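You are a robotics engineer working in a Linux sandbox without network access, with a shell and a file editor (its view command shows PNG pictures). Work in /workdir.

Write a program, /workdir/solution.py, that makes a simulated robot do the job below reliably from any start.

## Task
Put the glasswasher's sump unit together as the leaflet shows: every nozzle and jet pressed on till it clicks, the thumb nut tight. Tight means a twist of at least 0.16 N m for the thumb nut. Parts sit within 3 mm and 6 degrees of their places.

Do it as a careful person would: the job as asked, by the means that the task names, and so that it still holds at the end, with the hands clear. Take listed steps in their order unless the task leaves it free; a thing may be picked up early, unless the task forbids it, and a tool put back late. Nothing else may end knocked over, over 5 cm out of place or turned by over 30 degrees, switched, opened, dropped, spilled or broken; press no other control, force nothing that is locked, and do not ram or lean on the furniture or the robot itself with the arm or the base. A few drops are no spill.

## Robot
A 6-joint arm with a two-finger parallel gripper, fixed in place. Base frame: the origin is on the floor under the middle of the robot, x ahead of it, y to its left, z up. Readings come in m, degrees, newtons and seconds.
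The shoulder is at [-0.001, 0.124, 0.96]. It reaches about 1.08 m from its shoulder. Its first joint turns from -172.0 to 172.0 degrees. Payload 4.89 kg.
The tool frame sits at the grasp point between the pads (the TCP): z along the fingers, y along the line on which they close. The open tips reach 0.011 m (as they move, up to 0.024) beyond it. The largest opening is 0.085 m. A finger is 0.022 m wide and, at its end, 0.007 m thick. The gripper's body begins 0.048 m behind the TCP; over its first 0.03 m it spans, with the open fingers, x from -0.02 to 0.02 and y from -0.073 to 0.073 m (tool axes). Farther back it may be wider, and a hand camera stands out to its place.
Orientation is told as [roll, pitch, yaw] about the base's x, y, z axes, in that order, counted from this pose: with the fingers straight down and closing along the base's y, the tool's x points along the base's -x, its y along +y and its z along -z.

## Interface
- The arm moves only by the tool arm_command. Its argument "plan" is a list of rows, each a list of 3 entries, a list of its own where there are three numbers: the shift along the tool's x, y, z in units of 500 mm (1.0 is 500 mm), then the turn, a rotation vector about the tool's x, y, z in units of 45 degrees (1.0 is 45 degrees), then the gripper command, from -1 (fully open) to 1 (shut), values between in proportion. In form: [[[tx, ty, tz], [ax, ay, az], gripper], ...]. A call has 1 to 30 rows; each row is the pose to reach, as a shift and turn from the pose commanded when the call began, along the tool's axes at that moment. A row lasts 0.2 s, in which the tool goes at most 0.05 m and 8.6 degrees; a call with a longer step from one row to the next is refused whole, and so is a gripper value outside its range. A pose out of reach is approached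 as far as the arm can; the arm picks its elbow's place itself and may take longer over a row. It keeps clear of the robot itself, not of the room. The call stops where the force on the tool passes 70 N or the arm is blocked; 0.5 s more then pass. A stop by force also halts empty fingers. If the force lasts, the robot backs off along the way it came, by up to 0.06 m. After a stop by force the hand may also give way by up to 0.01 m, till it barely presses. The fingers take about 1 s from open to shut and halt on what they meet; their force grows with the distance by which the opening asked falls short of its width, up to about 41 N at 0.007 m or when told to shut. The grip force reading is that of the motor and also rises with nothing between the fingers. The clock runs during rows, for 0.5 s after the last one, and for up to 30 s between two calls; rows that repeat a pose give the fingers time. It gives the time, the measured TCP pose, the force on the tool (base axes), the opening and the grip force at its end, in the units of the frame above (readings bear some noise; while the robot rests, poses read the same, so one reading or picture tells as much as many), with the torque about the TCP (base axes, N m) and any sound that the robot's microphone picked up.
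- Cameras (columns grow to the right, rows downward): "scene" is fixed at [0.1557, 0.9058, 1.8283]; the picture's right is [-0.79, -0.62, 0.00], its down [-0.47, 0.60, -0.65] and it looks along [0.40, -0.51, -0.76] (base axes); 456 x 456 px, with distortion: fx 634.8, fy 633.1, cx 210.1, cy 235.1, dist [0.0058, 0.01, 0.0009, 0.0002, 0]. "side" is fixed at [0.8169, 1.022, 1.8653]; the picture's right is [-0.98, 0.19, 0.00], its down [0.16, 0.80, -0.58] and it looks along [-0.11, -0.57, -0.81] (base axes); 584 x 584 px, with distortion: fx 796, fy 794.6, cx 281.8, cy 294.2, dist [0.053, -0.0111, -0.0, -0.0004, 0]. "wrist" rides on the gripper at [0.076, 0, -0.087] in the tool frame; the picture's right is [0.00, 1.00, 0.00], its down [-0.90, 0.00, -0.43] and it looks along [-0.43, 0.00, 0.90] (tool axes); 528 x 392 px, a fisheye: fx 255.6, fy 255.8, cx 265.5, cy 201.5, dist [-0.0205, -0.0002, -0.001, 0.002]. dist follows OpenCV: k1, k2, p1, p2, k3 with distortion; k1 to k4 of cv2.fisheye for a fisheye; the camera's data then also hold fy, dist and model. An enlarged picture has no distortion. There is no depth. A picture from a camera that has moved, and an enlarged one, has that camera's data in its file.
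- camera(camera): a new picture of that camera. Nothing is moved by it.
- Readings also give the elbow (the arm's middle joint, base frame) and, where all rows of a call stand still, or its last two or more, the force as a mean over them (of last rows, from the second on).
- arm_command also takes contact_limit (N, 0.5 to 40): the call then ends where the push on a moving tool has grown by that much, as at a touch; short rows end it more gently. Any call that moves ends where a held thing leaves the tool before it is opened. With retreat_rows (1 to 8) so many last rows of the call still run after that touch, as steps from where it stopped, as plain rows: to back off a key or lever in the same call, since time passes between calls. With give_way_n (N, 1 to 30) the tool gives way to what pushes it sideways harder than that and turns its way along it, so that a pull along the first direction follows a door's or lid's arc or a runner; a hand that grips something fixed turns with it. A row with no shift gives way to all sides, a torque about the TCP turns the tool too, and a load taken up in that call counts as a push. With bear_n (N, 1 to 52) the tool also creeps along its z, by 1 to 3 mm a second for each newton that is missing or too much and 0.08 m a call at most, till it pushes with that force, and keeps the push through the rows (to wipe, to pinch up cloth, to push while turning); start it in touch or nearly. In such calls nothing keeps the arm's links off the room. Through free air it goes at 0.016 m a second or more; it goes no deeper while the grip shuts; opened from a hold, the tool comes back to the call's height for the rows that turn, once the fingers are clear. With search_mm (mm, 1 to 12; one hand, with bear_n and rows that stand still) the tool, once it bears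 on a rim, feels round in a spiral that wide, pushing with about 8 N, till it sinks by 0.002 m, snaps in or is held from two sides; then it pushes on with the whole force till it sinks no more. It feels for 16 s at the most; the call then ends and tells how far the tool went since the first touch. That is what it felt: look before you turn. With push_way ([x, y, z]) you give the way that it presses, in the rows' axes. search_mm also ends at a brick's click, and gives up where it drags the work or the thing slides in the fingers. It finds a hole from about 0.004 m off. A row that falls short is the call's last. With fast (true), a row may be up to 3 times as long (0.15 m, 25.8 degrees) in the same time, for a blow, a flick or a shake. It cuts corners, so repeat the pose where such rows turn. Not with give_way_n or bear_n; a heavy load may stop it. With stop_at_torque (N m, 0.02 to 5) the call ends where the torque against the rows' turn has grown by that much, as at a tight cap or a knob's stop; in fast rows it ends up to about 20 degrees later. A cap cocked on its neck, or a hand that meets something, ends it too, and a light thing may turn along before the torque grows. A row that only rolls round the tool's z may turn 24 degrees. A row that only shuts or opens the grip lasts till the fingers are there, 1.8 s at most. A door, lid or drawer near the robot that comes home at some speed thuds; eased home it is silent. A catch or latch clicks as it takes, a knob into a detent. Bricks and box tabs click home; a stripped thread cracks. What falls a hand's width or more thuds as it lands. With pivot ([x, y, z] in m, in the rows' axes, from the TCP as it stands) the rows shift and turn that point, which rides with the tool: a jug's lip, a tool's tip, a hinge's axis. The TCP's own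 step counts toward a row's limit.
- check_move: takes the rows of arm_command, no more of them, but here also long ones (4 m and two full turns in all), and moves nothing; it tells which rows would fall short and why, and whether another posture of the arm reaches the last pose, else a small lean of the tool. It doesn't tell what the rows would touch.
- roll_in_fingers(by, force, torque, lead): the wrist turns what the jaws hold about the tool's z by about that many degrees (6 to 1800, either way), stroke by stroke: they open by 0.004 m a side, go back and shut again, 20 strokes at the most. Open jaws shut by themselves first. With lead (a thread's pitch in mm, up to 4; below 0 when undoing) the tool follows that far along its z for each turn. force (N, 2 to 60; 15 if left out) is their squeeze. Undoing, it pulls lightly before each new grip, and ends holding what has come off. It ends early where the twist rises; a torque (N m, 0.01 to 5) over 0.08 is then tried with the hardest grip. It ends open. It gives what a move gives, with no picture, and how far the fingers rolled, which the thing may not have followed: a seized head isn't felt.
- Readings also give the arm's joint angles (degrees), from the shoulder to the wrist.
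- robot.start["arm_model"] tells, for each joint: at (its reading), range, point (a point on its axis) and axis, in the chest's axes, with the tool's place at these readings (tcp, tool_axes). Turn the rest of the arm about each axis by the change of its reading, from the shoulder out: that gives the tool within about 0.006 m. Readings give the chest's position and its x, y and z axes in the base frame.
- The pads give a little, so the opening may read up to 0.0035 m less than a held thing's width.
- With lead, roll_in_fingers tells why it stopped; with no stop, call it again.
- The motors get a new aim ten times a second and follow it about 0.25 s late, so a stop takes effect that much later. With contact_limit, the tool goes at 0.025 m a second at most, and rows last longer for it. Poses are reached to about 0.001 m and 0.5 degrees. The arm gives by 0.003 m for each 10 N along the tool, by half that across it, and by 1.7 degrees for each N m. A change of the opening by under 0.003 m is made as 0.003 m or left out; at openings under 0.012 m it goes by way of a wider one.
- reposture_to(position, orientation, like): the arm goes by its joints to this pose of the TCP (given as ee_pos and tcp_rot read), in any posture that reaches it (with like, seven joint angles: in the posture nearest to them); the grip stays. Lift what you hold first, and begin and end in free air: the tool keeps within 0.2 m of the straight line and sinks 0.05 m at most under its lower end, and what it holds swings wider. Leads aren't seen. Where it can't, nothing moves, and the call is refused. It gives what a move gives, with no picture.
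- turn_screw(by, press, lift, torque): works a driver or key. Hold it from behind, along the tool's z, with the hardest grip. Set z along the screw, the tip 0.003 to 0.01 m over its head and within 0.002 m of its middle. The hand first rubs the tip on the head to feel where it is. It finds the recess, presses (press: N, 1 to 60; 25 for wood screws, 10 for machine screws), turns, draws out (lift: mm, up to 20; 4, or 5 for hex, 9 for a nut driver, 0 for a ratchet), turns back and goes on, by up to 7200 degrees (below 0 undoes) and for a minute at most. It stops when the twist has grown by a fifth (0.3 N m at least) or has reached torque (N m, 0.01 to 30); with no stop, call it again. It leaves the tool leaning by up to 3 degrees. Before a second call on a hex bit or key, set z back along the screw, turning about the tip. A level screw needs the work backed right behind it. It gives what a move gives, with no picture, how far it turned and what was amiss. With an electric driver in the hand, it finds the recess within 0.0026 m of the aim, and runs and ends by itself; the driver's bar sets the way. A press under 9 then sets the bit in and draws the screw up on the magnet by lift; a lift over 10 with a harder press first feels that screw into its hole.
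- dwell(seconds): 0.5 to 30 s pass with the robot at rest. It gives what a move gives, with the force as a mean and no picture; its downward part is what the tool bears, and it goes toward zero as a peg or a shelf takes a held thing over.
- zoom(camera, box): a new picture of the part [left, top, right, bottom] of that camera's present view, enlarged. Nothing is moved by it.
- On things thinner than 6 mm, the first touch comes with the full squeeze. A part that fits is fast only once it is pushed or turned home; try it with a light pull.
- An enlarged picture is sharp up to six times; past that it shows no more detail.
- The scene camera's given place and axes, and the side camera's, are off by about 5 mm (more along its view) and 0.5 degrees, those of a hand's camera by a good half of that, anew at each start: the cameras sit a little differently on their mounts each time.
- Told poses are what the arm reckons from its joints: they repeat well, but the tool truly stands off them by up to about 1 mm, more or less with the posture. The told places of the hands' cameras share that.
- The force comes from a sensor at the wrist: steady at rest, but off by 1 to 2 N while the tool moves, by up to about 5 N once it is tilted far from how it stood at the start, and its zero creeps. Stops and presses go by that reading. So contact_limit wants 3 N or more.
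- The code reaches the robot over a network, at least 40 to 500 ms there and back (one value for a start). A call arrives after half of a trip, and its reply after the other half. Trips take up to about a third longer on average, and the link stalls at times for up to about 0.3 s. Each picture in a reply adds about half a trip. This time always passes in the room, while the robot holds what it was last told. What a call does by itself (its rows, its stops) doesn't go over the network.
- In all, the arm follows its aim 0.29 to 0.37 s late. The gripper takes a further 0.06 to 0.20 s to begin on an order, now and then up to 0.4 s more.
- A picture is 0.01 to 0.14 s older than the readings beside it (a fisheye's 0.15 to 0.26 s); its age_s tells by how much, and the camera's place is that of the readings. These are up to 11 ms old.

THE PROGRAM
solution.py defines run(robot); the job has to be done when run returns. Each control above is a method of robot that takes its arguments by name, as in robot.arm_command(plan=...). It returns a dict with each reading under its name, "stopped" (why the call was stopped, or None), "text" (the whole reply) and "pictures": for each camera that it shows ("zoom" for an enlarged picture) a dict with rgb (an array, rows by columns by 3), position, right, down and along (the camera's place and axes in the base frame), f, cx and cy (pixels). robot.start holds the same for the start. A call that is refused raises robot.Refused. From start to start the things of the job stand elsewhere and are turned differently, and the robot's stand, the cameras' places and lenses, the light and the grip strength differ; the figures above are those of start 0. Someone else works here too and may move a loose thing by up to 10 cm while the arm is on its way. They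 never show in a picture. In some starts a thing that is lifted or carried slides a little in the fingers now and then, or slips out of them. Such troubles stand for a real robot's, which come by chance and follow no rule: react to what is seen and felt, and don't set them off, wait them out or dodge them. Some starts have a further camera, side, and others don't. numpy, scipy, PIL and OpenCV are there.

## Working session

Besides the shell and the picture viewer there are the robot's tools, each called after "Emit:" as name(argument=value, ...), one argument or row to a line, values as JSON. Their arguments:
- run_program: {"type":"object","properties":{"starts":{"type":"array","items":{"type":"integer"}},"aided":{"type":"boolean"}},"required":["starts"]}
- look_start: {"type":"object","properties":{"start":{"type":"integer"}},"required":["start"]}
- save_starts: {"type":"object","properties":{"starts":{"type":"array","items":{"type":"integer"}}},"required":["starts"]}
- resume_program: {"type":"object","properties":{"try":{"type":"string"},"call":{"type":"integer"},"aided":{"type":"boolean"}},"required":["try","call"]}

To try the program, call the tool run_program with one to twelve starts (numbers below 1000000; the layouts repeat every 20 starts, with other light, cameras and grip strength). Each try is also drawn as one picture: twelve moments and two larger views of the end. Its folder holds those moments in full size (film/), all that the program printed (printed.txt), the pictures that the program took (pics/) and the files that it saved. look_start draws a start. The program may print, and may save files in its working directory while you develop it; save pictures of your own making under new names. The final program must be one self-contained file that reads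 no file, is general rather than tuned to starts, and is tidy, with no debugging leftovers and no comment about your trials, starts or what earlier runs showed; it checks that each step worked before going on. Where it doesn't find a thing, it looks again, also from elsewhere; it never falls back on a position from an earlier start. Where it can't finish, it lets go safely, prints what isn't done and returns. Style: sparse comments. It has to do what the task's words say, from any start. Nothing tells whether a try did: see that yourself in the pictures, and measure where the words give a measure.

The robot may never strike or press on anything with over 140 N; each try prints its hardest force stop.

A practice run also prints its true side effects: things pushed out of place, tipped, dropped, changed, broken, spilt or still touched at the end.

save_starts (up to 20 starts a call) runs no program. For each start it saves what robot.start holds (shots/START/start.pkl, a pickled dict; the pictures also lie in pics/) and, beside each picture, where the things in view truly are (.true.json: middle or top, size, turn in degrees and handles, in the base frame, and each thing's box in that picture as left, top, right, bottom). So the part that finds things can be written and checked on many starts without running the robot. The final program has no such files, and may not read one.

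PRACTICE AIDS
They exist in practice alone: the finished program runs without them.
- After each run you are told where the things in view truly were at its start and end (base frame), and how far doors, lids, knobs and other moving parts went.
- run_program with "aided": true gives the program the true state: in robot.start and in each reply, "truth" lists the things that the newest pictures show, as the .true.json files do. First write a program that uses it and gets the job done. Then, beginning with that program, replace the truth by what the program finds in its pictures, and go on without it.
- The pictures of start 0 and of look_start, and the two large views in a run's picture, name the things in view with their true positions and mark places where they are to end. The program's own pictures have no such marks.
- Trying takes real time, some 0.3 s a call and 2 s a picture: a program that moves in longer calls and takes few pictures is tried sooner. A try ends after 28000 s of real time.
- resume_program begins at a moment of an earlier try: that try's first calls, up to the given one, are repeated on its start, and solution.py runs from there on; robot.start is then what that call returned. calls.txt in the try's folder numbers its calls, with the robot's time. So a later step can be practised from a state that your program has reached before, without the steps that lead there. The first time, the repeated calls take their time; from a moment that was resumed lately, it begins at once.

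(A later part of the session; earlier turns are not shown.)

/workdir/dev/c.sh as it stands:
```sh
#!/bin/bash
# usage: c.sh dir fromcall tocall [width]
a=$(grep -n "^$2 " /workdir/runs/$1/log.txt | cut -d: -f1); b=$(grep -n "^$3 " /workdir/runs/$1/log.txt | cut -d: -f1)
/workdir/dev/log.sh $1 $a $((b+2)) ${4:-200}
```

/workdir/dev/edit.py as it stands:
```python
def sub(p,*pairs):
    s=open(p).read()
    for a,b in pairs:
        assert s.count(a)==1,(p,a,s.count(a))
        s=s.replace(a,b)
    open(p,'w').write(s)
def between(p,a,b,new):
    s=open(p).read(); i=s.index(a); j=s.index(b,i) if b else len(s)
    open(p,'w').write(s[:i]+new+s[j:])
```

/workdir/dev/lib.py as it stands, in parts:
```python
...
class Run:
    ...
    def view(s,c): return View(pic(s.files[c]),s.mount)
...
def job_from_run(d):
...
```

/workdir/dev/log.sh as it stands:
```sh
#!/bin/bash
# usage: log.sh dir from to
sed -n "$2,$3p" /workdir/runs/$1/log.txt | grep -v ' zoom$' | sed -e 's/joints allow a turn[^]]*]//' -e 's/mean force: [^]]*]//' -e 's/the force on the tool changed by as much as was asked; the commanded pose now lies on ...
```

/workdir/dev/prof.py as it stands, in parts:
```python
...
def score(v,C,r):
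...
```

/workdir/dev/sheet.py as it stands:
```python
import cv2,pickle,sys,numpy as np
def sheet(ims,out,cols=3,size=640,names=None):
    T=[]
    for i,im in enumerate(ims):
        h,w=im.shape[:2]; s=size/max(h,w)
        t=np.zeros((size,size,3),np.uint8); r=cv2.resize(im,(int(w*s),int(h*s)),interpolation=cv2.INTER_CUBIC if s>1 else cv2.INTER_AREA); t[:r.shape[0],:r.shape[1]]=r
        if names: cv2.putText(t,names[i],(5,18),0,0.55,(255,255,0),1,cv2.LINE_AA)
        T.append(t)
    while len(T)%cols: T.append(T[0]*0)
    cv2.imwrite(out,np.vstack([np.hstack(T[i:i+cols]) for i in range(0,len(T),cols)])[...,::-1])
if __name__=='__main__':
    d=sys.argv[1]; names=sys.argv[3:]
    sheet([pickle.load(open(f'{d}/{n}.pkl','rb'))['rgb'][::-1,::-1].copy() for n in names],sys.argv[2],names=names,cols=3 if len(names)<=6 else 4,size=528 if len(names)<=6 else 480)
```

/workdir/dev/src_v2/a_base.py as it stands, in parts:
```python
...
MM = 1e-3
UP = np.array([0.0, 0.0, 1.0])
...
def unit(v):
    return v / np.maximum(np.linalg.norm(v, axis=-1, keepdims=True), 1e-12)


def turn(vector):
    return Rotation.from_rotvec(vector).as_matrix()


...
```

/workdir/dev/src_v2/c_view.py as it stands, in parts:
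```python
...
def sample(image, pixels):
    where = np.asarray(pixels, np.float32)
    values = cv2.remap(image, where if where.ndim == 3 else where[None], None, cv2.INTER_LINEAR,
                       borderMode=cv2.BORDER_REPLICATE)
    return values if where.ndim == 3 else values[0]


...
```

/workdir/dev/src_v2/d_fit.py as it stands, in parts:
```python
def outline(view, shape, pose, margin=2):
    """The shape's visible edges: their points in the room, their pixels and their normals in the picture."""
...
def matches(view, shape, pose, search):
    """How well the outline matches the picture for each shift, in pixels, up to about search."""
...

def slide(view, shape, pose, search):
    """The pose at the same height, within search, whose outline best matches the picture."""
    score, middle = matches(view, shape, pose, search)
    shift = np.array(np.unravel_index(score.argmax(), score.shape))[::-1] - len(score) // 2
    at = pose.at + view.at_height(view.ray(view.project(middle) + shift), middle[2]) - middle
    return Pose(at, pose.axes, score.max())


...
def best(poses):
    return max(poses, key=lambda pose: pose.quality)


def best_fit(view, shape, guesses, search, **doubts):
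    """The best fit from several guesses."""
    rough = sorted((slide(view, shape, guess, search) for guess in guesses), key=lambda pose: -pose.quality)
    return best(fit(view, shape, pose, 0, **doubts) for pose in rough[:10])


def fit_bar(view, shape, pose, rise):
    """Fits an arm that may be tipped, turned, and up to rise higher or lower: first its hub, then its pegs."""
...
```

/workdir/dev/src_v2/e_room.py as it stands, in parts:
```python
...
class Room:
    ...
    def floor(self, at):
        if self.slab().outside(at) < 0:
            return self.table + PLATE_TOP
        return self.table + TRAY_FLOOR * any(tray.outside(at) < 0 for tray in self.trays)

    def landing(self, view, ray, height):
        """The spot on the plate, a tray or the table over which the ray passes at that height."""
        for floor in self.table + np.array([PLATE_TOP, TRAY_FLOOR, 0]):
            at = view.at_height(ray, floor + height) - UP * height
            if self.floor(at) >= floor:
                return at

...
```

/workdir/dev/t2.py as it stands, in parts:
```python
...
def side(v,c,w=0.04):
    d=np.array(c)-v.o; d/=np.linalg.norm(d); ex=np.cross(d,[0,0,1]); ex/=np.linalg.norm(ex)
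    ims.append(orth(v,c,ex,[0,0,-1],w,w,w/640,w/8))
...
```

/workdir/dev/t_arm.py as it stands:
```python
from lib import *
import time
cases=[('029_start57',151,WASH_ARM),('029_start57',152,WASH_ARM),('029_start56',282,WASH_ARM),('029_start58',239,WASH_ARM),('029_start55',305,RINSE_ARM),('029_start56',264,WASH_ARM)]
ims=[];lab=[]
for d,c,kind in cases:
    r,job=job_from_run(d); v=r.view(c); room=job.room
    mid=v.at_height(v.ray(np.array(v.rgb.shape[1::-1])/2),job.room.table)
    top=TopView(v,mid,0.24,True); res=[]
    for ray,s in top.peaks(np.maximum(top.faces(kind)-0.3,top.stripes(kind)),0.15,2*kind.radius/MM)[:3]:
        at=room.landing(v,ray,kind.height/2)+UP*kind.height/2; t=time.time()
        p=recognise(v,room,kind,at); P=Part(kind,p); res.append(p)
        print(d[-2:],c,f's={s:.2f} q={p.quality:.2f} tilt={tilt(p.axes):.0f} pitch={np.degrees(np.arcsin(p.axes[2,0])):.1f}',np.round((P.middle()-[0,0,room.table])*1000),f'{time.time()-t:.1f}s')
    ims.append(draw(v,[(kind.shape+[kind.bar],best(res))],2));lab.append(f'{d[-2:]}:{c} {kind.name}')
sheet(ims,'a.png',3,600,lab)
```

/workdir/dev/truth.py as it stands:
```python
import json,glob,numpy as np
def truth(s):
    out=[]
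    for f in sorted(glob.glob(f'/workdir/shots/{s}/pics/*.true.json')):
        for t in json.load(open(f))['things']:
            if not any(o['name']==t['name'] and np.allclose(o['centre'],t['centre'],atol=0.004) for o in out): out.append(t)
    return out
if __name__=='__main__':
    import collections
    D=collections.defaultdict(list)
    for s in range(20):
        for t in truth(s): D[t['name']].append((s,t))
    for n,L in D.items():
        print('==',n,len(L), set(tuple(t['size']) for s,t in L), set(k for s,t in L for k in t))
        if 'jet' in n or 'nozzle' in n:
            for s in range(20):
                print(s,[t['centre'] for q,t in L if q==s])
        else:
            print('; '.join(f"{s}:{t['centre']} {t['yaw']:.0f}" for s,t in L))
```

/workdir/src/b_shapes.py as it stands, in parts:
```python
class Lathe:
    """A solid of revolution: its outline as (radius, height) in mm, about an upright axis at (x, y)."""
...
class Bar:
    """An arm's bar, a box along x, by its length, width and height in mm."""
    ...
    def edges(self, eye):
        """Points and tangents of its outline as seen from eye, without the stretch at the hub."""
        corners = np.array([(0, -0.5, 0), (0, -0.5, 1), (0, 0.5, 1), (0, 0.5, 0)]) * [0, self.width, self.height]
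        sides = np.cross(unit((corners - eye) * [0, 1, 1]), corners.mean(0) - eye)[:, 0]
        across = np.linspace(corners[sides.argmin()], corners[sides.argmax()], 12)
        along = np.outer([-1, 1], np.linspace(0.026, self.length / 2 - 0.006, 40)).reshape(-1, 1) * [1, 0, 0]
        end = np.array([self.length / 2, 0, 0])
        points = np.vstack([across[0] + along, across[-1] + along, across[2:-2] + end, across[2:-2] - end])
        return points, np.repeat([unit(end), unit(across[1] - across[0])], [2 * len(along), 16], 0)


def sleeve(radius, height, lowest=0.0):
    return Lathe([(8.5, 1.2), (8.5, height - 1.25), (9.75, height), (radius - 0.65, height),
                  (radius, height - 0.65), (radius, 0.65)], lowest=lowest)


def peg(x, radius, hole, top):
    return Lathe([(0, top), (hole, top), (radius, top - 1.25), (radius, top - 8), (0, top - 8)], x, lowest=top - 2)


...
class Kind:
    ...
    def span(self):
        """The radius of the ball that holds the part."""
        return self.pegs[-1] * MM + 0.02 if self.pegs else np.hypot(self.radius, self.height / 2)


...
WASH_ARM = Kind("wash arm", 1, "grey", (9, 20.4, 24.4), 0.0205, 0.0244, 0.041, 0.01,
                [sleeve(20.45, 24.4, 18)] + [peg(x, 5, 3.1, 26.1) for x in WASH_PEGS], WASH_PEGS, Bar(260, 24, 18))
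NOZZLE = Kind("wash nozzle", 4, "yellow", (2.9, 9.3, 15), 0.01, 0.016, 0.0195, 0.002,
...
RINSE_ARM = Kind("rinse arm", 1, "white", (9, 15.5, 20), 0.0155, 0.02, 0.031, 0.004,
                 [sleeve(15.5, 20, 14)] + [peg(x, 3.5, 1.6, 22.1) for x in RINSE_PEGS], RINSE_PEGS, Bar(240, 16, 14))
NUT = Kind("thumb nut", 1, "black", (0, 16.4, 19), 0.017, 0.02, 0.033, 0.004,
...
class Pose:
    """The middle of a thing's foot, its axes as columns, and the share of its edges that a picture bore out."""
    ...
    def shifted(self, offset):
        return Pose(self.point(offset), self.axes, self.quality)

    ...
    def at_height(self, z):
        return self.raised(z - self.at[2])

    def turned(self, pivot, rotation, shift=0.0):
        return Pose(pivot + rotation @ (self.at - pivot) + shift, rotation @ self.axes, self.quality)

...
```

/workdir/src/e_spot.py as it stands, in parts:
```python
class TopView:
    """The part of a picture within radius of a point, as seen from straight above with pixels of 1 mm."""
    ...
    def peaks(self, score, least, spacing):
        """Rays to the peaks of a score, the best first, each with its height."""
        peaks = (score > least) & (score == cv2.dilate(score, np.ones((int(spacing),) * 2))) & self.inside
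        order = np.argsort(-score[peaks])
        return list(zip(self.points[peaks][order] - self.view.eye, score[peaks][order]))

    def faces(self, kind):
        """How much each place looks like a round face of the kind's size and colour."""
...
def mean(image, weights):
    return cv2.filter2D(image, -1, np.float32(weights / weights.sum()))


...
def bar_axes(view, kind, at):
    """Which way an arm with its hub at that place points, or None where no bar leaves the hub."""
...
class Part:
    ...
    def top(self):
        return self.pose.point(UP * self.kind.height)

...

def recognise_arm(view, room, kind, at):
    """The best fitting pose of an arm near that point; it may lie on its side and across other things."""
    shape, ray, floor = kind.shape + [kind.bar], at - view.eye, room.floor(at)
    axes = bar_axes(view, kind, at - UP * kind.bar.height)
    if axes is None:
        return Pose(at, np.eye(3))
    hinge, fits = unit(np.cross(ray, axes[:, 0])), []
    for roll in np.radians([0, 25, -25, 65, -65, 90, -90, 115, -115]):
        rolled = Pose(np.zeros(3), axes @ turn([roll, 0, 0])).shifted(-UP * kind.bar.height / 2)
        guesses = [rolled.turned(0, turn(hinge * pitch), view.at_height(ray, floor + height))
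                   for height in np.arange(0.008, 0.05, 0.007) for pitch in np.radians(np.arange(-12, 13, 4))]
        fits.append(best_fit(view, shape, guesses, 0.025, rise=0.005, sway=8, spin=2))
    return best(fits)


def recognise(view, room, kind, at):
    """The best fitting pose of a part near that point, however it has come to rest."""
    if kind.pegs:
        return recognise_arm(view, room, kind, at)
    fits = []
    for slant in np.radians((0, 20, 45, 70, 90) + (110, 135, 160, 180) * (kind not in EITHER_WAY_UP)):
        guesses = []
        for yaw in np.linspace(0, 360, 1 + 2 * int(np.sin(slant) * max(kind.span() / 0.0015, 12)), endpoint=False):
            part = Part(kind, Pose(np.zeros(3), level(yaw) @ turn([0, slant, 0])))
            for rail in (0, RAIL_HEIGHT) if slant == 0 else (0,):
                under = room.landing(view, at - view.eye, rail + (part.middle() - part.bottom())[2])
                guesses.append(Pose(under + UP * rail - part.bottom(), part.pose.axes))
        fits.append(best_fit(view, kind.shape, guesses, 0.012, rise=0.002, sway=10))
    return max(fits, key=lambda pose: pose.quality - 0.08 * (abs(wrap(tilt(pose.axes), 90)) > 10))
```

View /workdir/dev/a.png

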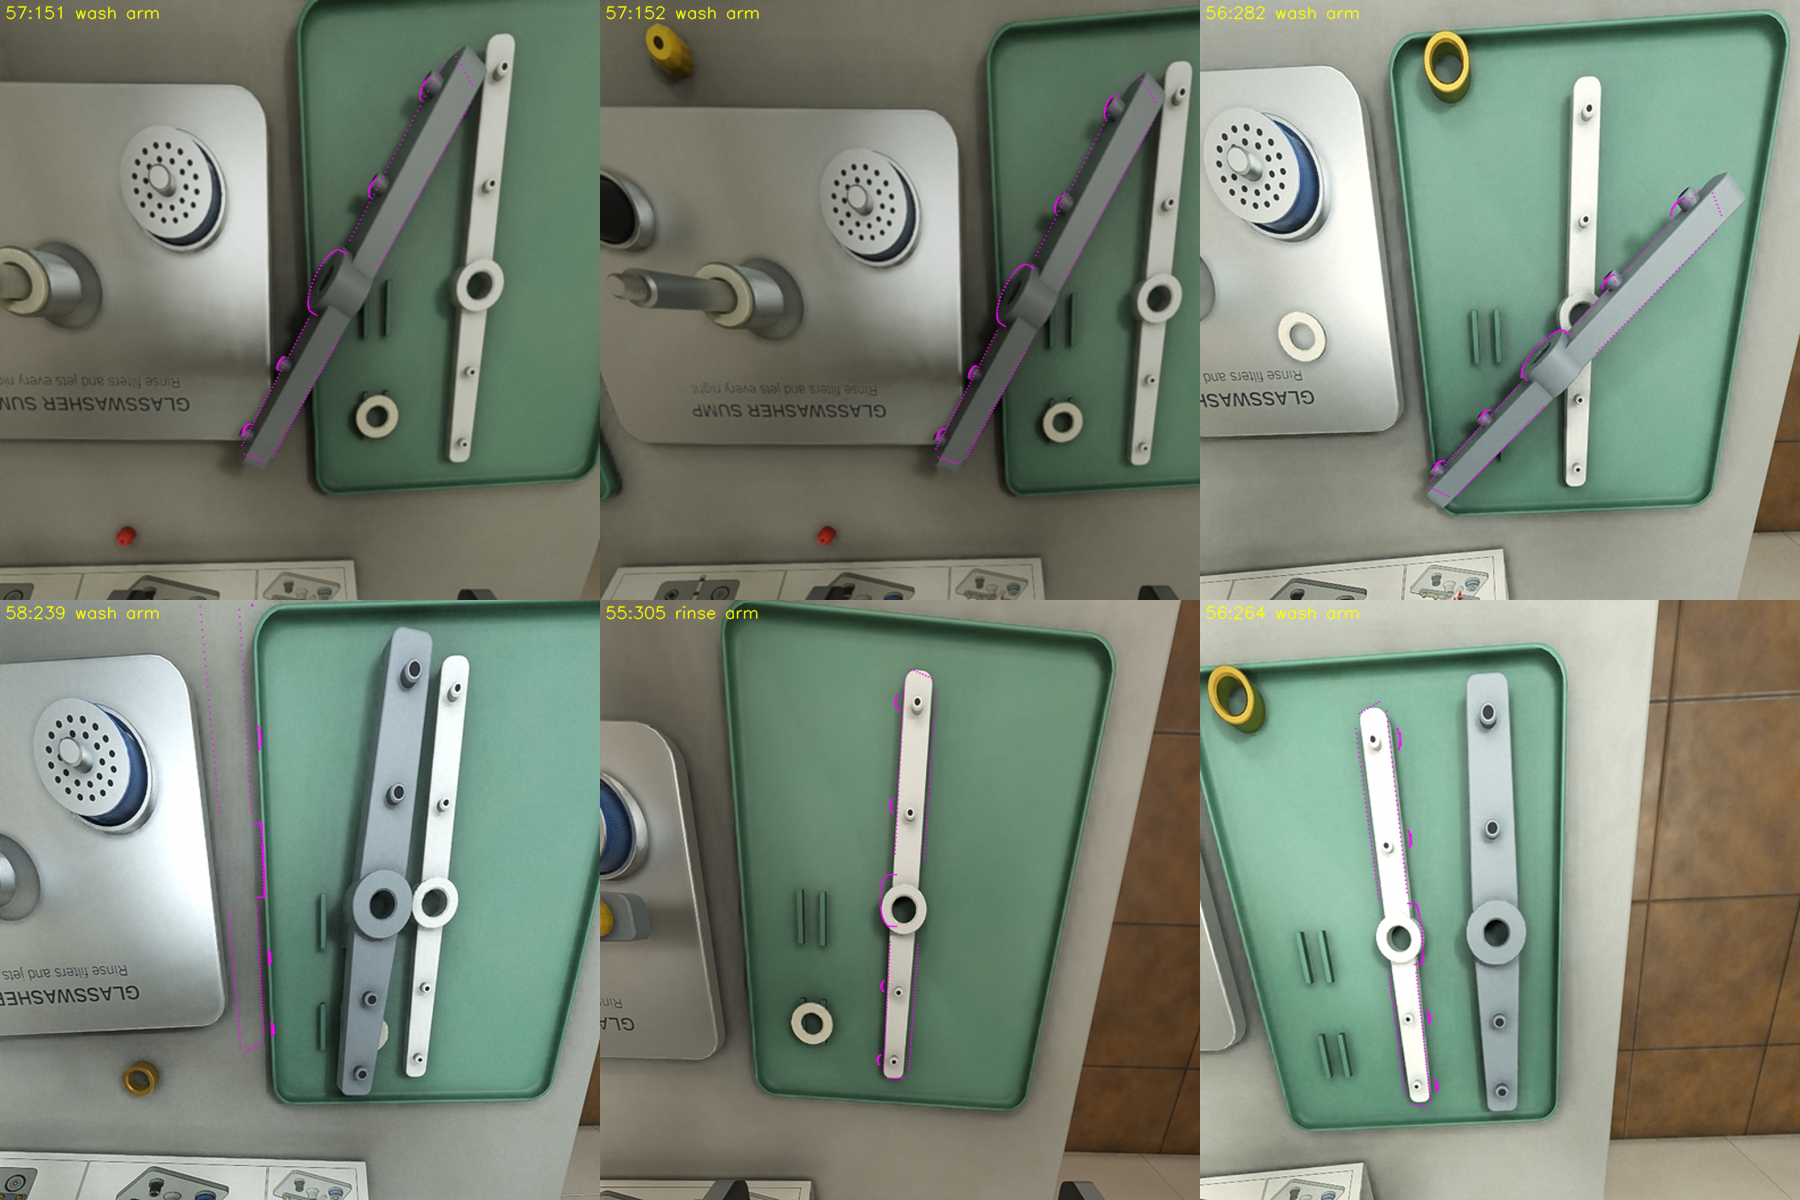

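```bash
cd /workdir/dev && cat > t_bar.py <<'EOF'
from lib import *
for d,c,kind in [('029_start58',239,WASH_ARM),('029_start58',240,WASH_ARM),('029_start56',264,WASH_ARM),('029_start55',100,WASH_ARM),('029_start55',305,RINSE_ARM),('029_start55',100,RINSE_ARM),('029_start57',151,RINSE_ARM)]:
    r,job=job_from_run(d); v=r.view(c); room=job.room
    mid=v.at_height(v.ray(np.array(v.rgb.shape[1::-1])/2),job.room.table); top=TopView(v,mid,0.24)
    P=[]
    for ray,s in top.peaks(top.faces(kind),0.7,40)[:4]:
        at=room.landing(v,ray,kind.height); ax=bar_axes(v,kind,at)
        if ax is not None: P.append(fit_bar(v,kind.shape,Pose(at,ax),0.012))
    if not P: continue
    p=best(P); res=[]
    def sc(L,W,H):
        pts,px,n=outline(v,[Bar(L,W,H)],p); f=sample(v.edges,px); return f[:,0]*(n[:,0]**2-n[:,1]**2)+f[:,1]*2*n[:,0]*n[:,1]
    s,W,H=max((sc(250,W,H)[:-16].mean(),W,H) for W in np.arange(12,30,0.5) for H in [kind.bar.height*1000])
    print(d,c,kind.name,round(p.quality,2),W,H,round(s,2),max((round(sc(L,W,H)[-16:].mean(),2),L) for L in range(220,300)))
EOF
python3 t_bar.py
```

```text
029_start58 239 wash arm 0.79 24.0 18.000000000000004 0.41 (np.float64(0.34), 281)
029_start58 240 wash arm 0.79 24.0 18.000000000000004 0.44 (np.float64(0.31), 282)
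029_start56 264 wash arm 0.83 27.5 18.000000000000004 0.44 (np.float64(0.41), 286)
029_start55 100 wash arm 0.85 27.5 18.000000000000004 0.33 (np.float64(0.26), 296)
029_start55 305 rinse arm 0.76 16.5 14.0 0.56 (np.float64(0.53), 248)
029_start55 100 rinse arm 0.8 15.5 14.0 0.48 (np.float64(0.4), 254)
029_start57 151 rinse arm 0.75 15.0 14.0 0.35 (np.float64(0.38), 253)
```

```bash
cd /workdir/dev && python3 - <<'EOF'
from edit import *
p='/workdir/src/b_shapes.py'
sub(p,("Bar(260, 24, 18)","Bar(280, 24, 18)"),("Bar(240, 16, 14)","Bar(250, 16, 14)"),("self.length / 2 - 0.006, 40)","self.length / 2 - 0.006, 30)"),
("def peg(x,",'''def drum(x, radius, bottom, top):
    return Lathe([(0, top), (radius, top), (radius, bottom), (0, bottom)], x)


def peg(x,'''),
('''        return self.pegs[-1] * MM + 0.02 if self.pegs else np.hypot(self.radius, self.height / 2)
''','''        return self.bar.length / 2 if self.pegs else np.hypot(self.radius, self.height / 2)

    def flank(self):
        """An arm's shape as it shows from the side."""
        deck = self.bar.height / MM
        pegs = [drum(x, self.shape[1].profile[:, 0].max() / MM, deck, deck + 8) for x in self.pegs]
        return [drum(0, self.radius / MM, 0, self.height / MM), *pegs, self.bar]
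'''))
p='/workdir/src/e_spot.py'
between(p,'def recognise_arm(','def recognise(','''def recognise_arm(view, room, kind, at):
    """The best fitting pose of an arm near that point; it may lie on its side and across other things."""
    axes, ray = bar_axes(view, kind, at - UP * kind.bar.height), at - view.eye
    if axes is None:
        return Pose(at, np.eye(3))
    shape, hinge = kind.flank(), unit(np.cross(ray, axes[:, 0]))
    fits = [fit_bar(view, kind.shape, Pose(at - UP * kind.height / 2, axes), 0.03)]
    fits[0].quality = agreement(view, kind.shape, fits[0])
    for roll in np.radians([80, -80, 100, -100]):
        rolled = Pose(np.zeros(3), axes @ turn([roll, 0, 0])).shifted(-UP * kind.bar.height / 2)
        guesses = [rolled.turned(0, turn(hinge * pitch), view.at_height(ray, room.floor(at) + kind.radius + rise))
                   for rise in np.arange(0, 0.03, 0.006) for pitch in np.radians(np.arange(-12, 13, 3))]
        fits.append(best_fit(view, shape, guesses, 0.025, rise=0.005, sway=8, spin=2))
        fits[-1].quality = agreement(view, shape, fits[-1])
    print([round(float(f.quality),2) for f in fits])
    return best(fits)


''')
sub('/workdir/src/d_fit.py',("def slide(",'''def agreement(view, shape, pose):
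    return 2 * matches(view, shape, pose, 0)[0].max()


def slide('''))
sub('t_arm.py',("kind.shape+[kind.bar]","kind.flank()"),("[:3]:","[:4]:"))
sub(p,("        peaks = (score > least) & (score == cv2.dilate(","        score = score + np.linspace(0, 0.001, score.size).reshape(score.shape)  # breaks ties\n        peaks = (score > least) & (score == cv2.dilate("))
EOF
python3 t_arm.py | paste - - | cut -c1-150
```

```text
[0.19, 0.47, 0.51, 0.36, 0.6]	57 151 s=0.95 q=0.60 tilt=95 pitch=7.9 [662. 229.  24.] 3.6s
[0.54, 0.19, 0.46, 0.43, 0.23]	57 151 s=0.82 q=0.54 tilt=3 pitch=-2.1 [663. 323. -11.] 3.7s
57 151 s=0.54 q=0.00 tilt=0 pitch=0.0 [754. 253.  30.] 0.0s	[0.31, 0.37, 0.28, 0.19, 0.55]
57 151 s=0.52 q=0.55 tilt=102 pitch=11.3 [748. -18.  58.] 3.3s	[0.28, 0.48, 0.5, 0.51, 0.62]
57 152 s=0.95 q=0.62 tilt=94 pitch=7.8 [662. 229.  24.] 3.7s	[0.51, 0.21, 0.5, 0.41, 0.2]
57 152 s=0.82 q=0.51 tilt=2 pitch=2.0 [664. 325. -14.] 3.2s	57 152 s=0.52 q=0.00 tilt=0 pitch=0.0 [754. 253.  30.] 0.0s
[0.21, 0.36, 0.19, 0.13, 0.28]	57 152 s=0.50 q=0.36 tilt=76 pitch=12.4 [755.  46.  61.] 3.6s
[0.19, 0.52, 0.46, 0.18, 0.63]	56 282 s=0.95 q=0.63 tilt=98 pitch=4.1 [676. 492.  29.] 3.6s
[0.14, 0.15, 0.29, 0.29, 0.14]	56 282 s=0.50 q=0.29 tilt=103 pitch=10.5 [637. 385.  24.] 3.9s
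[0.2, 0.09, 0.26, 0.3, 0.15]	56 282 s=0.49 q=0.30 tilt=102 pitch=6.9 [632. 384.  19.] 3.6s
56 282 s=0.47 q=0.00 tilt=0 pitch=0.0 [653. 315.  46.] 0.0s	[0.51, 0.4, 0.2, 0.14, 0.4]
58 239 s=0.85 q=0.51 tilt=1 pitch=-1.2 [647. 379. -12.] 3.7s	[0.99, 0.4, 0.28, 0.37, 0.38]
58 239 s=0.72 q=0.99 tilt=1 pitch=-0.9 [647. 336.  22.] 3.8s	[0.17, 0.22, 0.3, 0.23, 0.17]
58 239 s=0.67 q=0.30 tilt=76 pitch=12.7 [629. 241.  45.] 3.7s	[0.35, 0.18, 0.15, 0.1, 0.19]
58 239 s=0.38 q=0.35 tilt=13 pitch=13.1 [698. 217.  22.] 4.2s	[0.93, 0.44, 0.41, 0.46, 0.45]
55 305 s=0.89 q=0.93 tilt=0 pitch=-0.1 [ 690. -170.   17.] 3.6s	55 305 s=0.86 q=0.00 tilt=0 pitch=0.0 [ 698. -278.   26.] 0.0s
[0.14, 0.18, 0.21, 0.24, 0.19]	55 305 s=0.50 q=0.24 tilt=103 pitch=4.7 [ 588. -238.   23.] 3.6s
[0.13, 0.43, 0.21, 0.26, 0.26]	55 305 s=0.36 q=0.43 tilt=67 pitch=14.7 [780. -62.  27.] 3.2s
[0.53, 0.44, 0.2, 0.21, 0.36]	56 264 s=0.83 q=0.53 tilt=2 pitch=-1.9 [648. 501. -15.] 3.4s
[1.04, 0.24, 0.28, 0.23, 0.26]	56 264 s=0.77 q=1.04 tilt=0 pitch=0.2 [646. 574.  20.] 3.3s
[0.37, 0.23, 0.3, 0.27, 0.23]	56 264 s=0.38 q=0.37 tilt=16 pitch=16.4 [538. 568.  35.] 2.9s
56 264 s=0.30 q=0.00 tilt=0 pitch=0.0 [650. 653.  24.] 0.0s	
```

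View /workdir/dev/a.png

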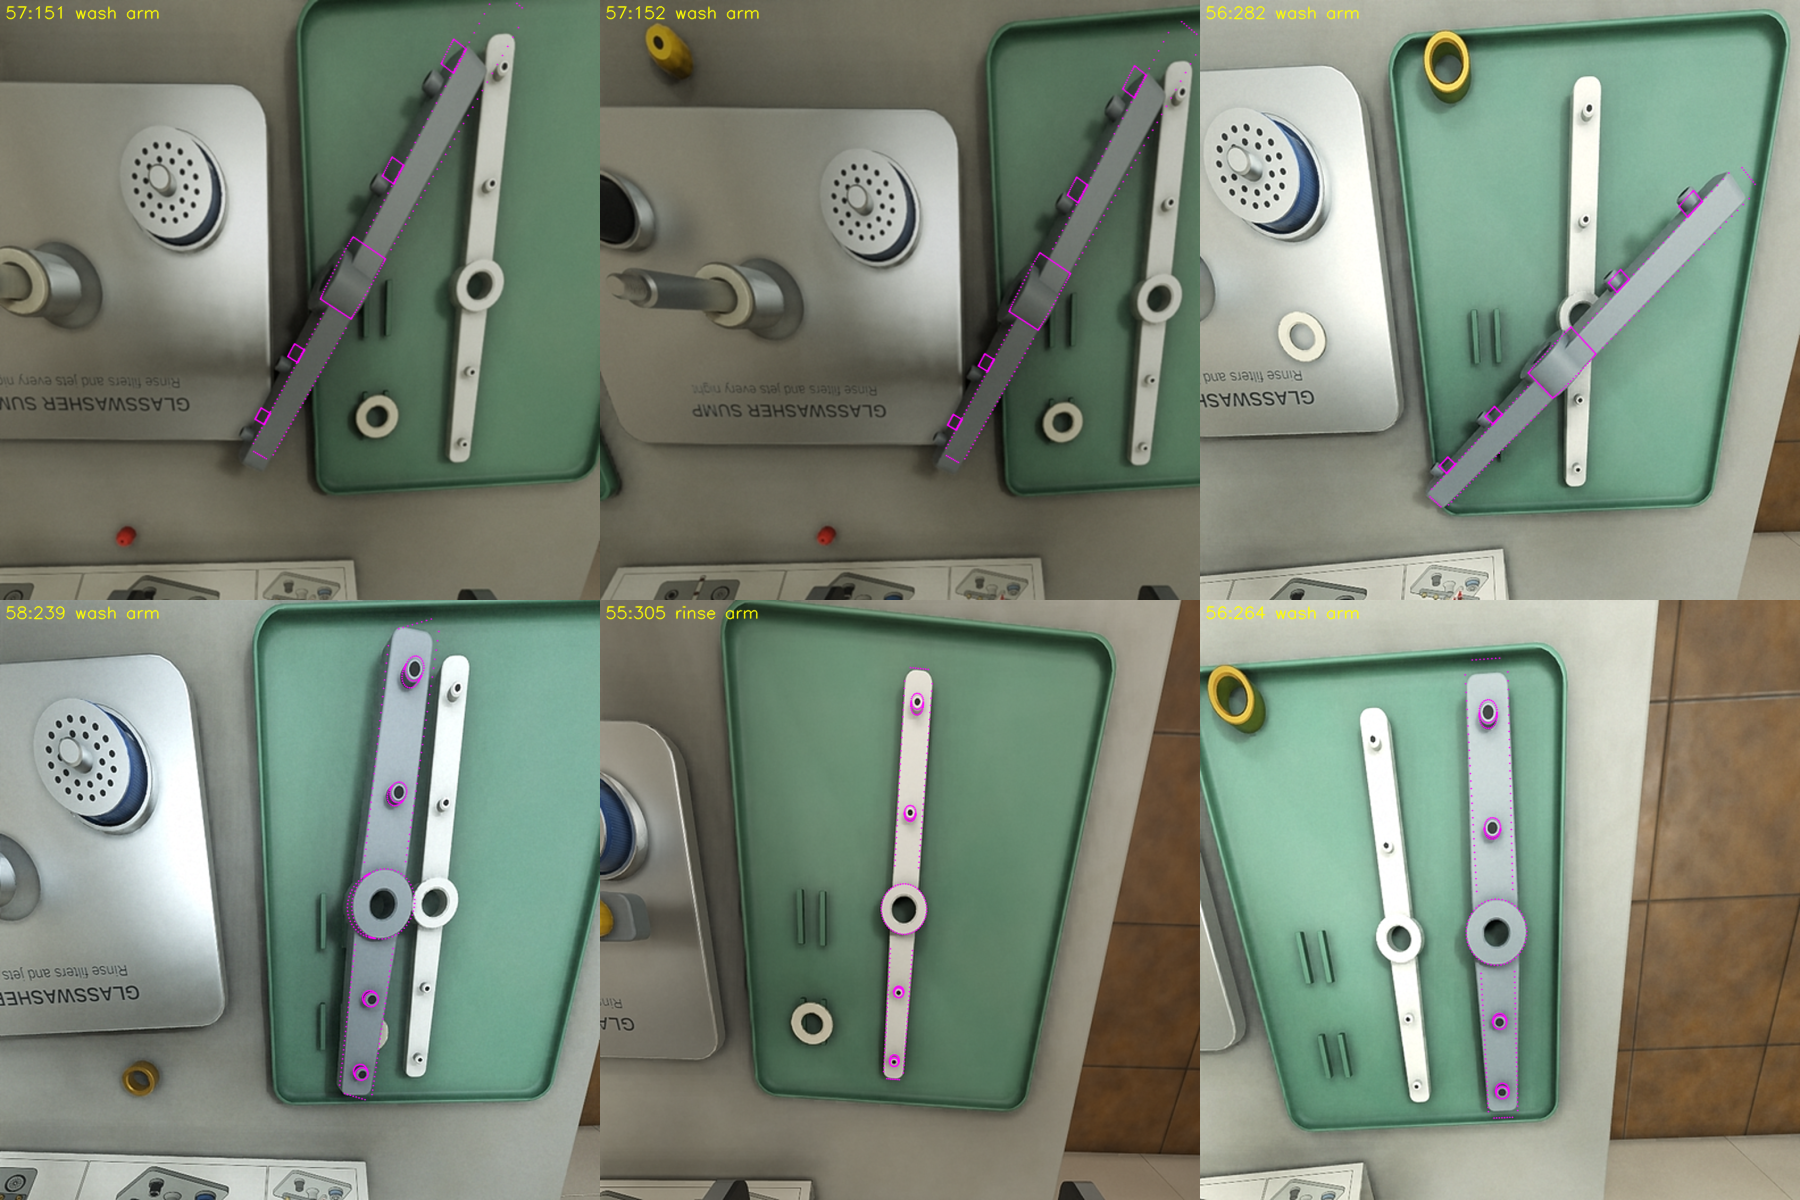

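```bash
cd /workdir/dev && python3 - <<'EOF'
from edit import *
p='/workdir/src/b_shapes.py'
sub(p,("Bar(280, 24, 18)","Bar(270, 28, 18)"))
between(p,'        """Points and tangents of its outline','def sleeve','''        """Points and tangents of the long edges that are visible from eye, without the stretch at the hub."""
        middle = UP * self.height / 2
        corners = np.array([(0, y * self.width, z * self.height) for y in (-0.5, 0.5) for z in (-0.5, 0.5)])
        corners = corners[((eye - middle - corners) * corners > 0).any(1)] + middle
        along = np.outer([-1, 1], np.linspace(0.026, self.length / 2 - 0.006, 24)).reshape(-1, 1) * [1, 0, 0]
        points = (corners[:, None] + along).reshape(-1, 3)
        return points, np.tile([1.0, 0, 0], (len(points), 1))


''')
p='/workdir/src/e_spot.py'
sub(p,("np.radians([80, -80, 100, -100])","(np.pi / 2, -np.pi / 2)"),("rise=0.005, sway=8, spin=2","rise=0.005, sway=3, spin=2"))
sub('t_arm.py',("[:4]:","[:1]:"),(",('029_start58',239,WASH_ARM),('029_start55',305,RINSE_ARM),('029_start56',264,WASH_ARM)",""))
EOF
python3 t_arm.py | paste - - | cut -c1-150; cat ../runs/029_start57/printed.txt | tail -5; ls ../runs/029_start57
```

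```text
[0.23, 0.5, 0.62]	57 151 s=0.97 q=0.62 tilt=92 pitch=12.9 [662. 229.  25.] 2.6s
[0.28, 0.52, 0.65]	57 152 s=0.97 q=0.65 tilt=93 pitch=9.6 [662. 229.  24.] 2.5s
[0.29, 0.4, 0.51]	56 282 s=0.95 q=0.51 tilt=87 pitch=8.3 [677. 486.  36.] 2.7s
Trying again: the wash arm slipped out of the fingers
Trying again: the wash arm isn't where it was
Trying again: the wash arm isn't where it was
Not done: no wash arm is to be seen.
Not fitted: wash arm, wash nozzle, wash nozzle, wash nozzle, wash nozzle, spacer bush, rinse arm, bearing ring, thumb nut, rinse jet, rinse jet, rinse jet, rinse jet
calls.txt
film
film.png
log.txt
pics
printed.txt
solution.py
```

View /workdir/dev/a.png

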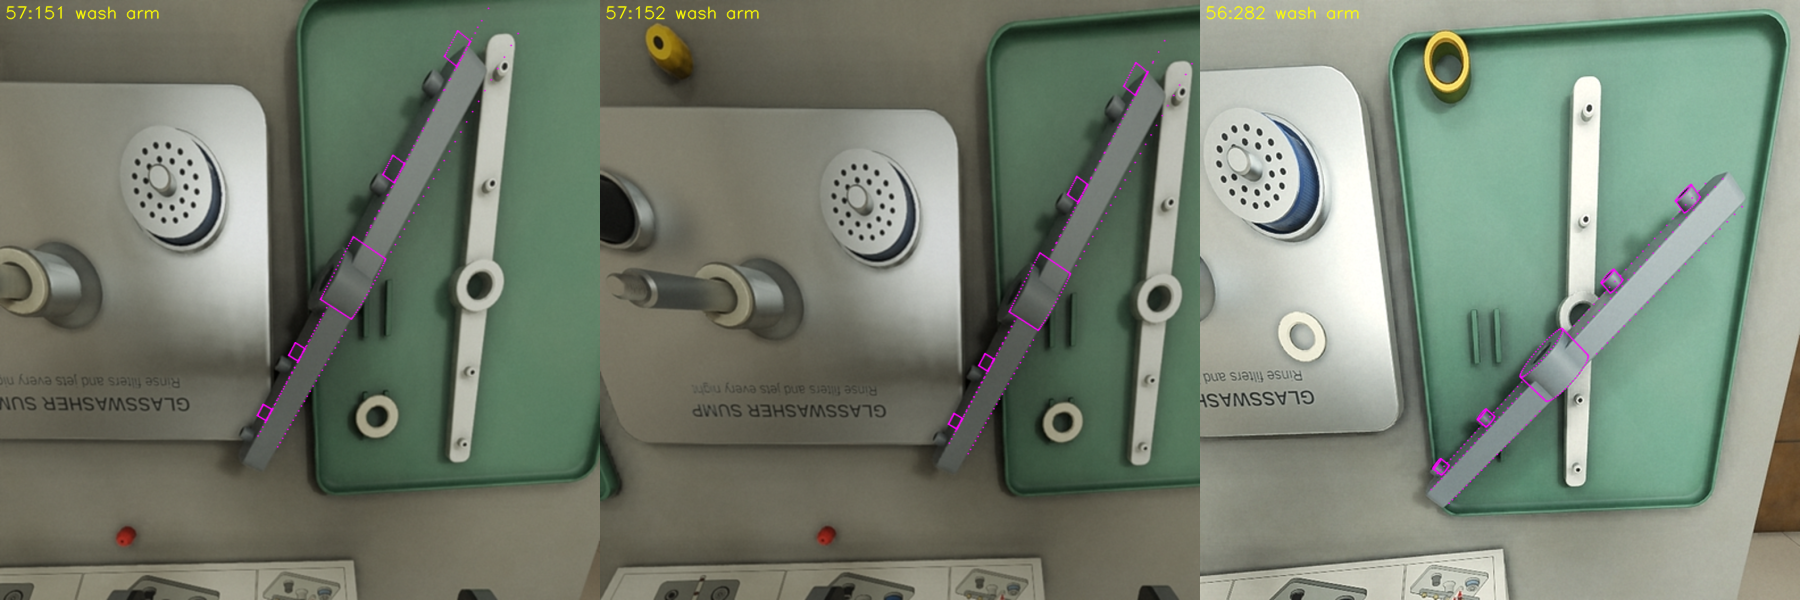

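```bash
cd /workdir/dev && python3 - <<'EOF'
from edit import *
p='/workdir/src/b_shapes.py'
sub(p,("(0, bottom)], x)","(0, bottom)], x, lowest=bottom + 0.5)"))
p='/workdir/src/e_spot.py'
sub(p,("(np.pi / 2, -np.pi / 2)","np.radians([55, -55, 72, -72, 90, -90, 108, -108])"),("rise=0.005, sway=3, spin=2","rise=0.005, sway=5, spin=2"))
sub('t_arm.py',("[:1]:","[:2]:"),("('029_start56',282,WASH_ARM)","('029_start56',282,WASH_ARM),('029_start58',239,WASH_ARM),('029_start55',305,RINSE_ARM),('029_start56',264,WASH_ARM)"),("sheet(ims,","sheet(ims[:3],"))
EOF
python3 t_arm.py | paste - - | cut -c1-170
```

```text
[0.23, 0.35, 0.35, 0.33, 0.6, 0.29, 0.53, 0.32, 0.46]	57 151 s=0.97 q=0.60 tilt=74 pitch=-3.3 [667. 220.  27.] 6.1s
[0.54, 0.37, 0.18, 0.34, 0.31, 0.26, 0.27, 0.33, 0.47]	57 151 s=0.82 q=0.54 tilt=3 pitch=-2.1 [663. 323. -11.] 6.8s
[0.28, 0.35, 0.34, 0.31, 0.49, 0.4, 0.52, 0.31, 0.46]	57 152 s=0.97 q=0.52 tilt=93 pitch=14.3 [662. 228.  26.] 7.0s
[0.51, 0.35, 0.26, 0.3, 0.36, 0.28, 0.27, 0.33, 0.45]	57 152 s=0.82 q=0.51 tilt=2 pitch=2.0 [664. 325. -14.] 6.5s
[0.29, 0.26, 0.35, 0.28, 0.45, 0.27, 0.55, 0.37, 0.36]	56 282 s=0.95 q=0.55 tilt=86 pitch=8.2 [677. 486.  36.] 6.5s
[0.14, 0.11, 0.09, 0.13, 0.24, 0.2, 0.14, 0.13, 0.12]	56 282 s=0.50 q=0.24 tilt=73 pitch=-8.6 [638. 404.  34.] 6.3s
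[0.51, 0.21, 0.34, 0.19, 0.33, 0.32, 0.22, 0.48, 0.4]	58 239 s=0.85 q=0.51 tilt=1 pitch=-1.2 [647. 379. -12.] 5.9s
[0.99, 0.32, 0.33, 0.3, 0.29, 0.38, 0.26, 0.38, 0.32]	58 239 s=0.72 q=0.99 tilt=1 pitch=-0.9 [647. 336.  22.] 5.6s
[0.93, 0.23, 0.29, 0.25, 0.26, 0.42, 0.44, 0.3, 0.34]	55 305 s=0.89 q=0.93 tilt=0 pitch=-0.1 [ 690. -170.   17.] 5.0s
55 305 s=0.86 q=0.00 tilt=0 pitch=0.0 [ 698. -278.   26.] 0.0s	[0.53, 0.18, 0.34, 0.29, 0.25, 0.26, 0.23, 0.37, 0.28]
56 264 s=0.83 q=0.53 tilt=2 pitch=-1.9 [648. 501. -15.] 5.4s	[1.04, 0.31, 0.31, 0.27, 0.24, 0.3, 0.3, 0.35, 0.35]
56 264 s=0.77 q=1.04 tilt=0 pitch=0.2 [646. 574.  20.] 5.8s	
```

View /workdir/dev/a.png

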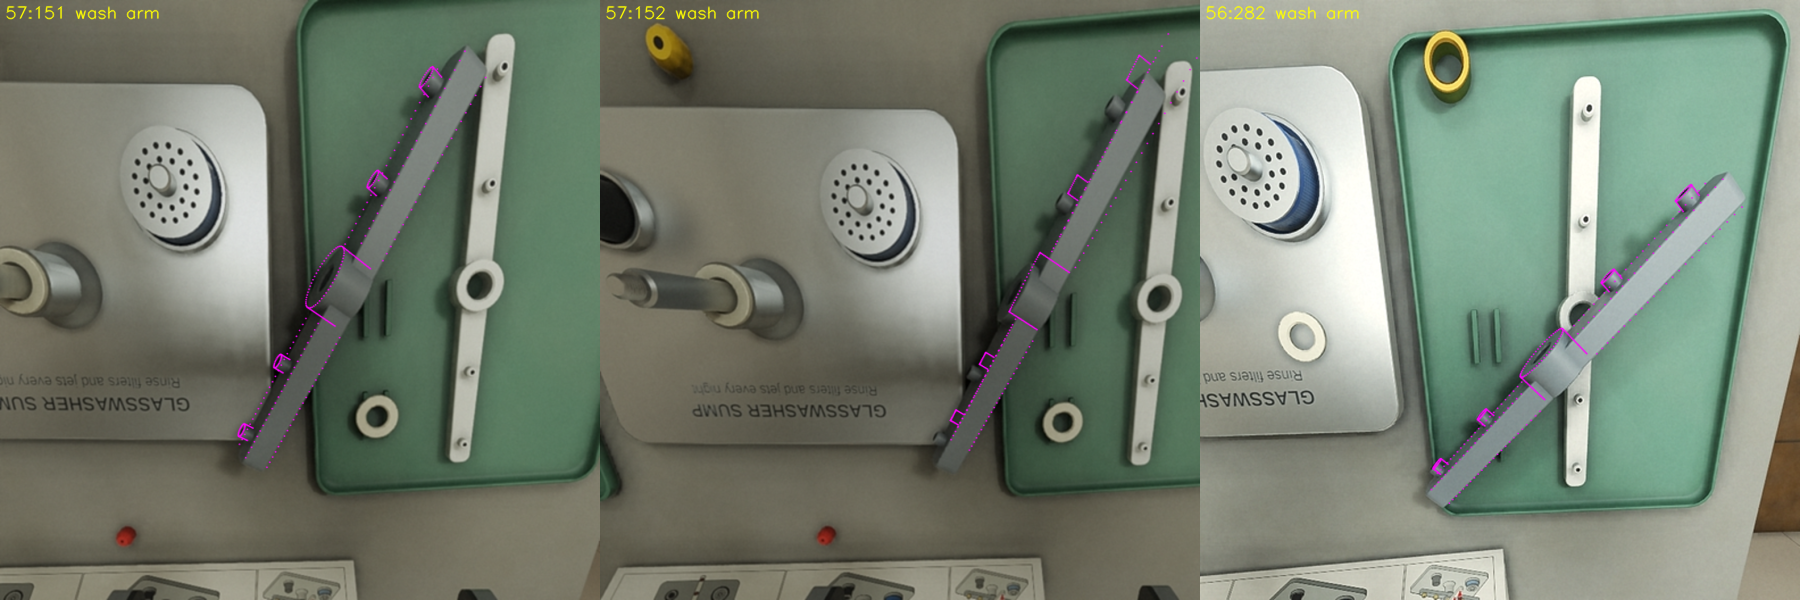

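```bash
cd /workdir && dev/c.sh 029_start55 554 572 170 | cut -c1-175; grep "^# grasp" runs/029_start55/log.txt | tail -16 | tr '\n' ';'
```

```text
# scan rinse jet q=0.88 at=[422.0 -361.9 757.6] d=[-0.4 0.1 8.0] r=[-0.0 -179.7 1.4]
# grasp 52 [-5.0 0.0 21.0] -2.4
556 mv 18 t=1086 [402.9 -358.6 815.0] [0.1 -52.2 -10.1] F [0.2 -0.2 -0.1] M [0.01 -0.19 0.07] w=21.2 | 
# other q=0.63 at=[421.7 -362.4 757.9] d=[-0.5 0.0 0.3] r=[0.8 -0.0 0.0]
# seen q=0.63 at=[422.2 -362.4 757.7] d=[0.2 -0.5 0.1] r=[0.0 -0.0 -0.0]
558 mv 4 t=1088 [402.9 -358.5 790.6] [0.1 -52.2 -10.1] F [0.2 0.3 0.0] M [-0.02 -0.18 0.02] w=21.2 | 
559 mv 2 t=1090 [402.5 -359.6 790.6] [0.1 -52.2 -10.1] F [0.3 0.3 -0.3] M [-0.03 -0.19 0.02] w=21.2 | 
560 mv 2 t=1091 [403.6 -359.1 790.7] [0.1 -51.7 -10.1] F [0.1 0.3 0.2] M [-0.02 -0.16 0.01] w=21.2 | 
561 mv 9 lim=4 t=1093 [403.8 -359.4 772.0] [-0.1 -52.2 -9.9] F [1.0 0.2 1.6] M [0.01 -0.03 0.06] w=21.2 |  stopped in row 9: TOUCH
# RETRY the fingers met something
562 mv 12 t=1096 [403.5 -359.7 881.8] [0.0 -52.2 -10.0] F [0.5 -0.1 -1.0] M [-0.02 -0.26 0.03] w=21.2 | 
563 mv 13 t=1100 [430.6 -305.1 940.4] [0.2 -0.3 -49.9] F [0.4 0.4 0.5] M [-0.08 -0.01 0.03] w=85.2 | 
# inspect rinse jet q=0.28 at=[450.9 -331.2 858.6] d=[-5.9 5.9 4.0] r=[-0.8 0.5 0.0]
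565 mv 15 t=1104 [429.4 -369.2 940.3] [-0.3 -0.2 50.3] F [0.3 0.8 0.1] M [-0.13 0.0 0.02] w=85.2 | 
# inspect rinse jet q=0.36 at=[462.9 -329.9 862.6] d=[6.0 7.3 8.0] r=[0.1 0.2 -0.0]
567 mv 17 t=1108 [442.5 -298.2 940.7] [0.0 -0.3 -69.7] F [0.5 -0.1 0.4] M [0.0 0.02 0.02] w=85.2 | 
# inspect rinse jet q=0.20 at=[454.7 -331.7 854.6] d=[-2.2 5.5 0.0] r=[0.3 -0.1 0.0]
# ---- rinse jet
# grasp 42 [-5.0 0.0 19.0] -3.0
569 mv 18 t=1114 [406.3 -359.5 813.6] [-0.1 -42.2 -9.8] F [0.2 0.0 0.6] M [0.01 -0.1 0.05] w=21.2 | 
# other q=0.64 at=[421.6 -362.4 757.8] d=[-0.2 -0.0 0.1] r=[0.8 -0.0 0.0]
# seen q=0.66 at=[421.8 -362.3 757.7] d=[-0.4 0.1 0.0] r=[0.0 -0.0 -0.0]
571 mv 4 t=1116 [406.1 -359.7 789.3] [-0.1 -42.2 -9.8] F [0.4 -0.1 0.1] M [0.0 -0.12 0.06] w=21.2 | 
572 mv 8 lim=4 t=1118 [405.7 -359.8 776.4] [-0.1 -42.2 -9.8] F [0.5 0.4 0.1] M [-0.05 -0.11 0.0] w=21.2 |  stopped in row 7: TOUCH
# RETRY the fingers met something
573 mv 12 t=1122 [406.0 -360.0 886.2] [-0.1 -42.2 -9.8] F [0.7 0.3 -0.6] M [-0.05 -0.16 0.0] w=21.2 | 
# grasp 52 [5.0, -0.0, 21.0] -2.9;# grasp 0 [0.0, 0.0, 26.0] 15.8;# grasp 0 [-6.0, 0.0, 26.0] 2.5;# grasp 0 [-0.0, 0.0, 26.0] 40.1;# grasp 25 [8.0, 0.0, 28.0] 17.4;# grasp 0 [0.0, 0.0, 26.0] 40.5;# grasp 52 [-5.0, 0.0, 21.0] -2.6;# grasp 42 [-5.0, 0.0, 19.0] -2.9;# grasp 52 [5.0, -0.0, 21.0] -2.6;# grasp 42 [5.0, -0.0, 19.0] -3.0;# grasp 52 [-5.0, 0.0, 21.0] -2.3;# grasp 42 [-5.0, 0.0, 19.0] -2.9;# grasp 52 [5.0, -0.0, 21.0] -2.5;# grasp 52 [-5.0, 0.0, 21.0] -2.2;# grasp 42 [-5.0, 0.0, 19.0] -2.9;# grasp 52 [5.0, -0.0, 21.0] -2.8;
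```

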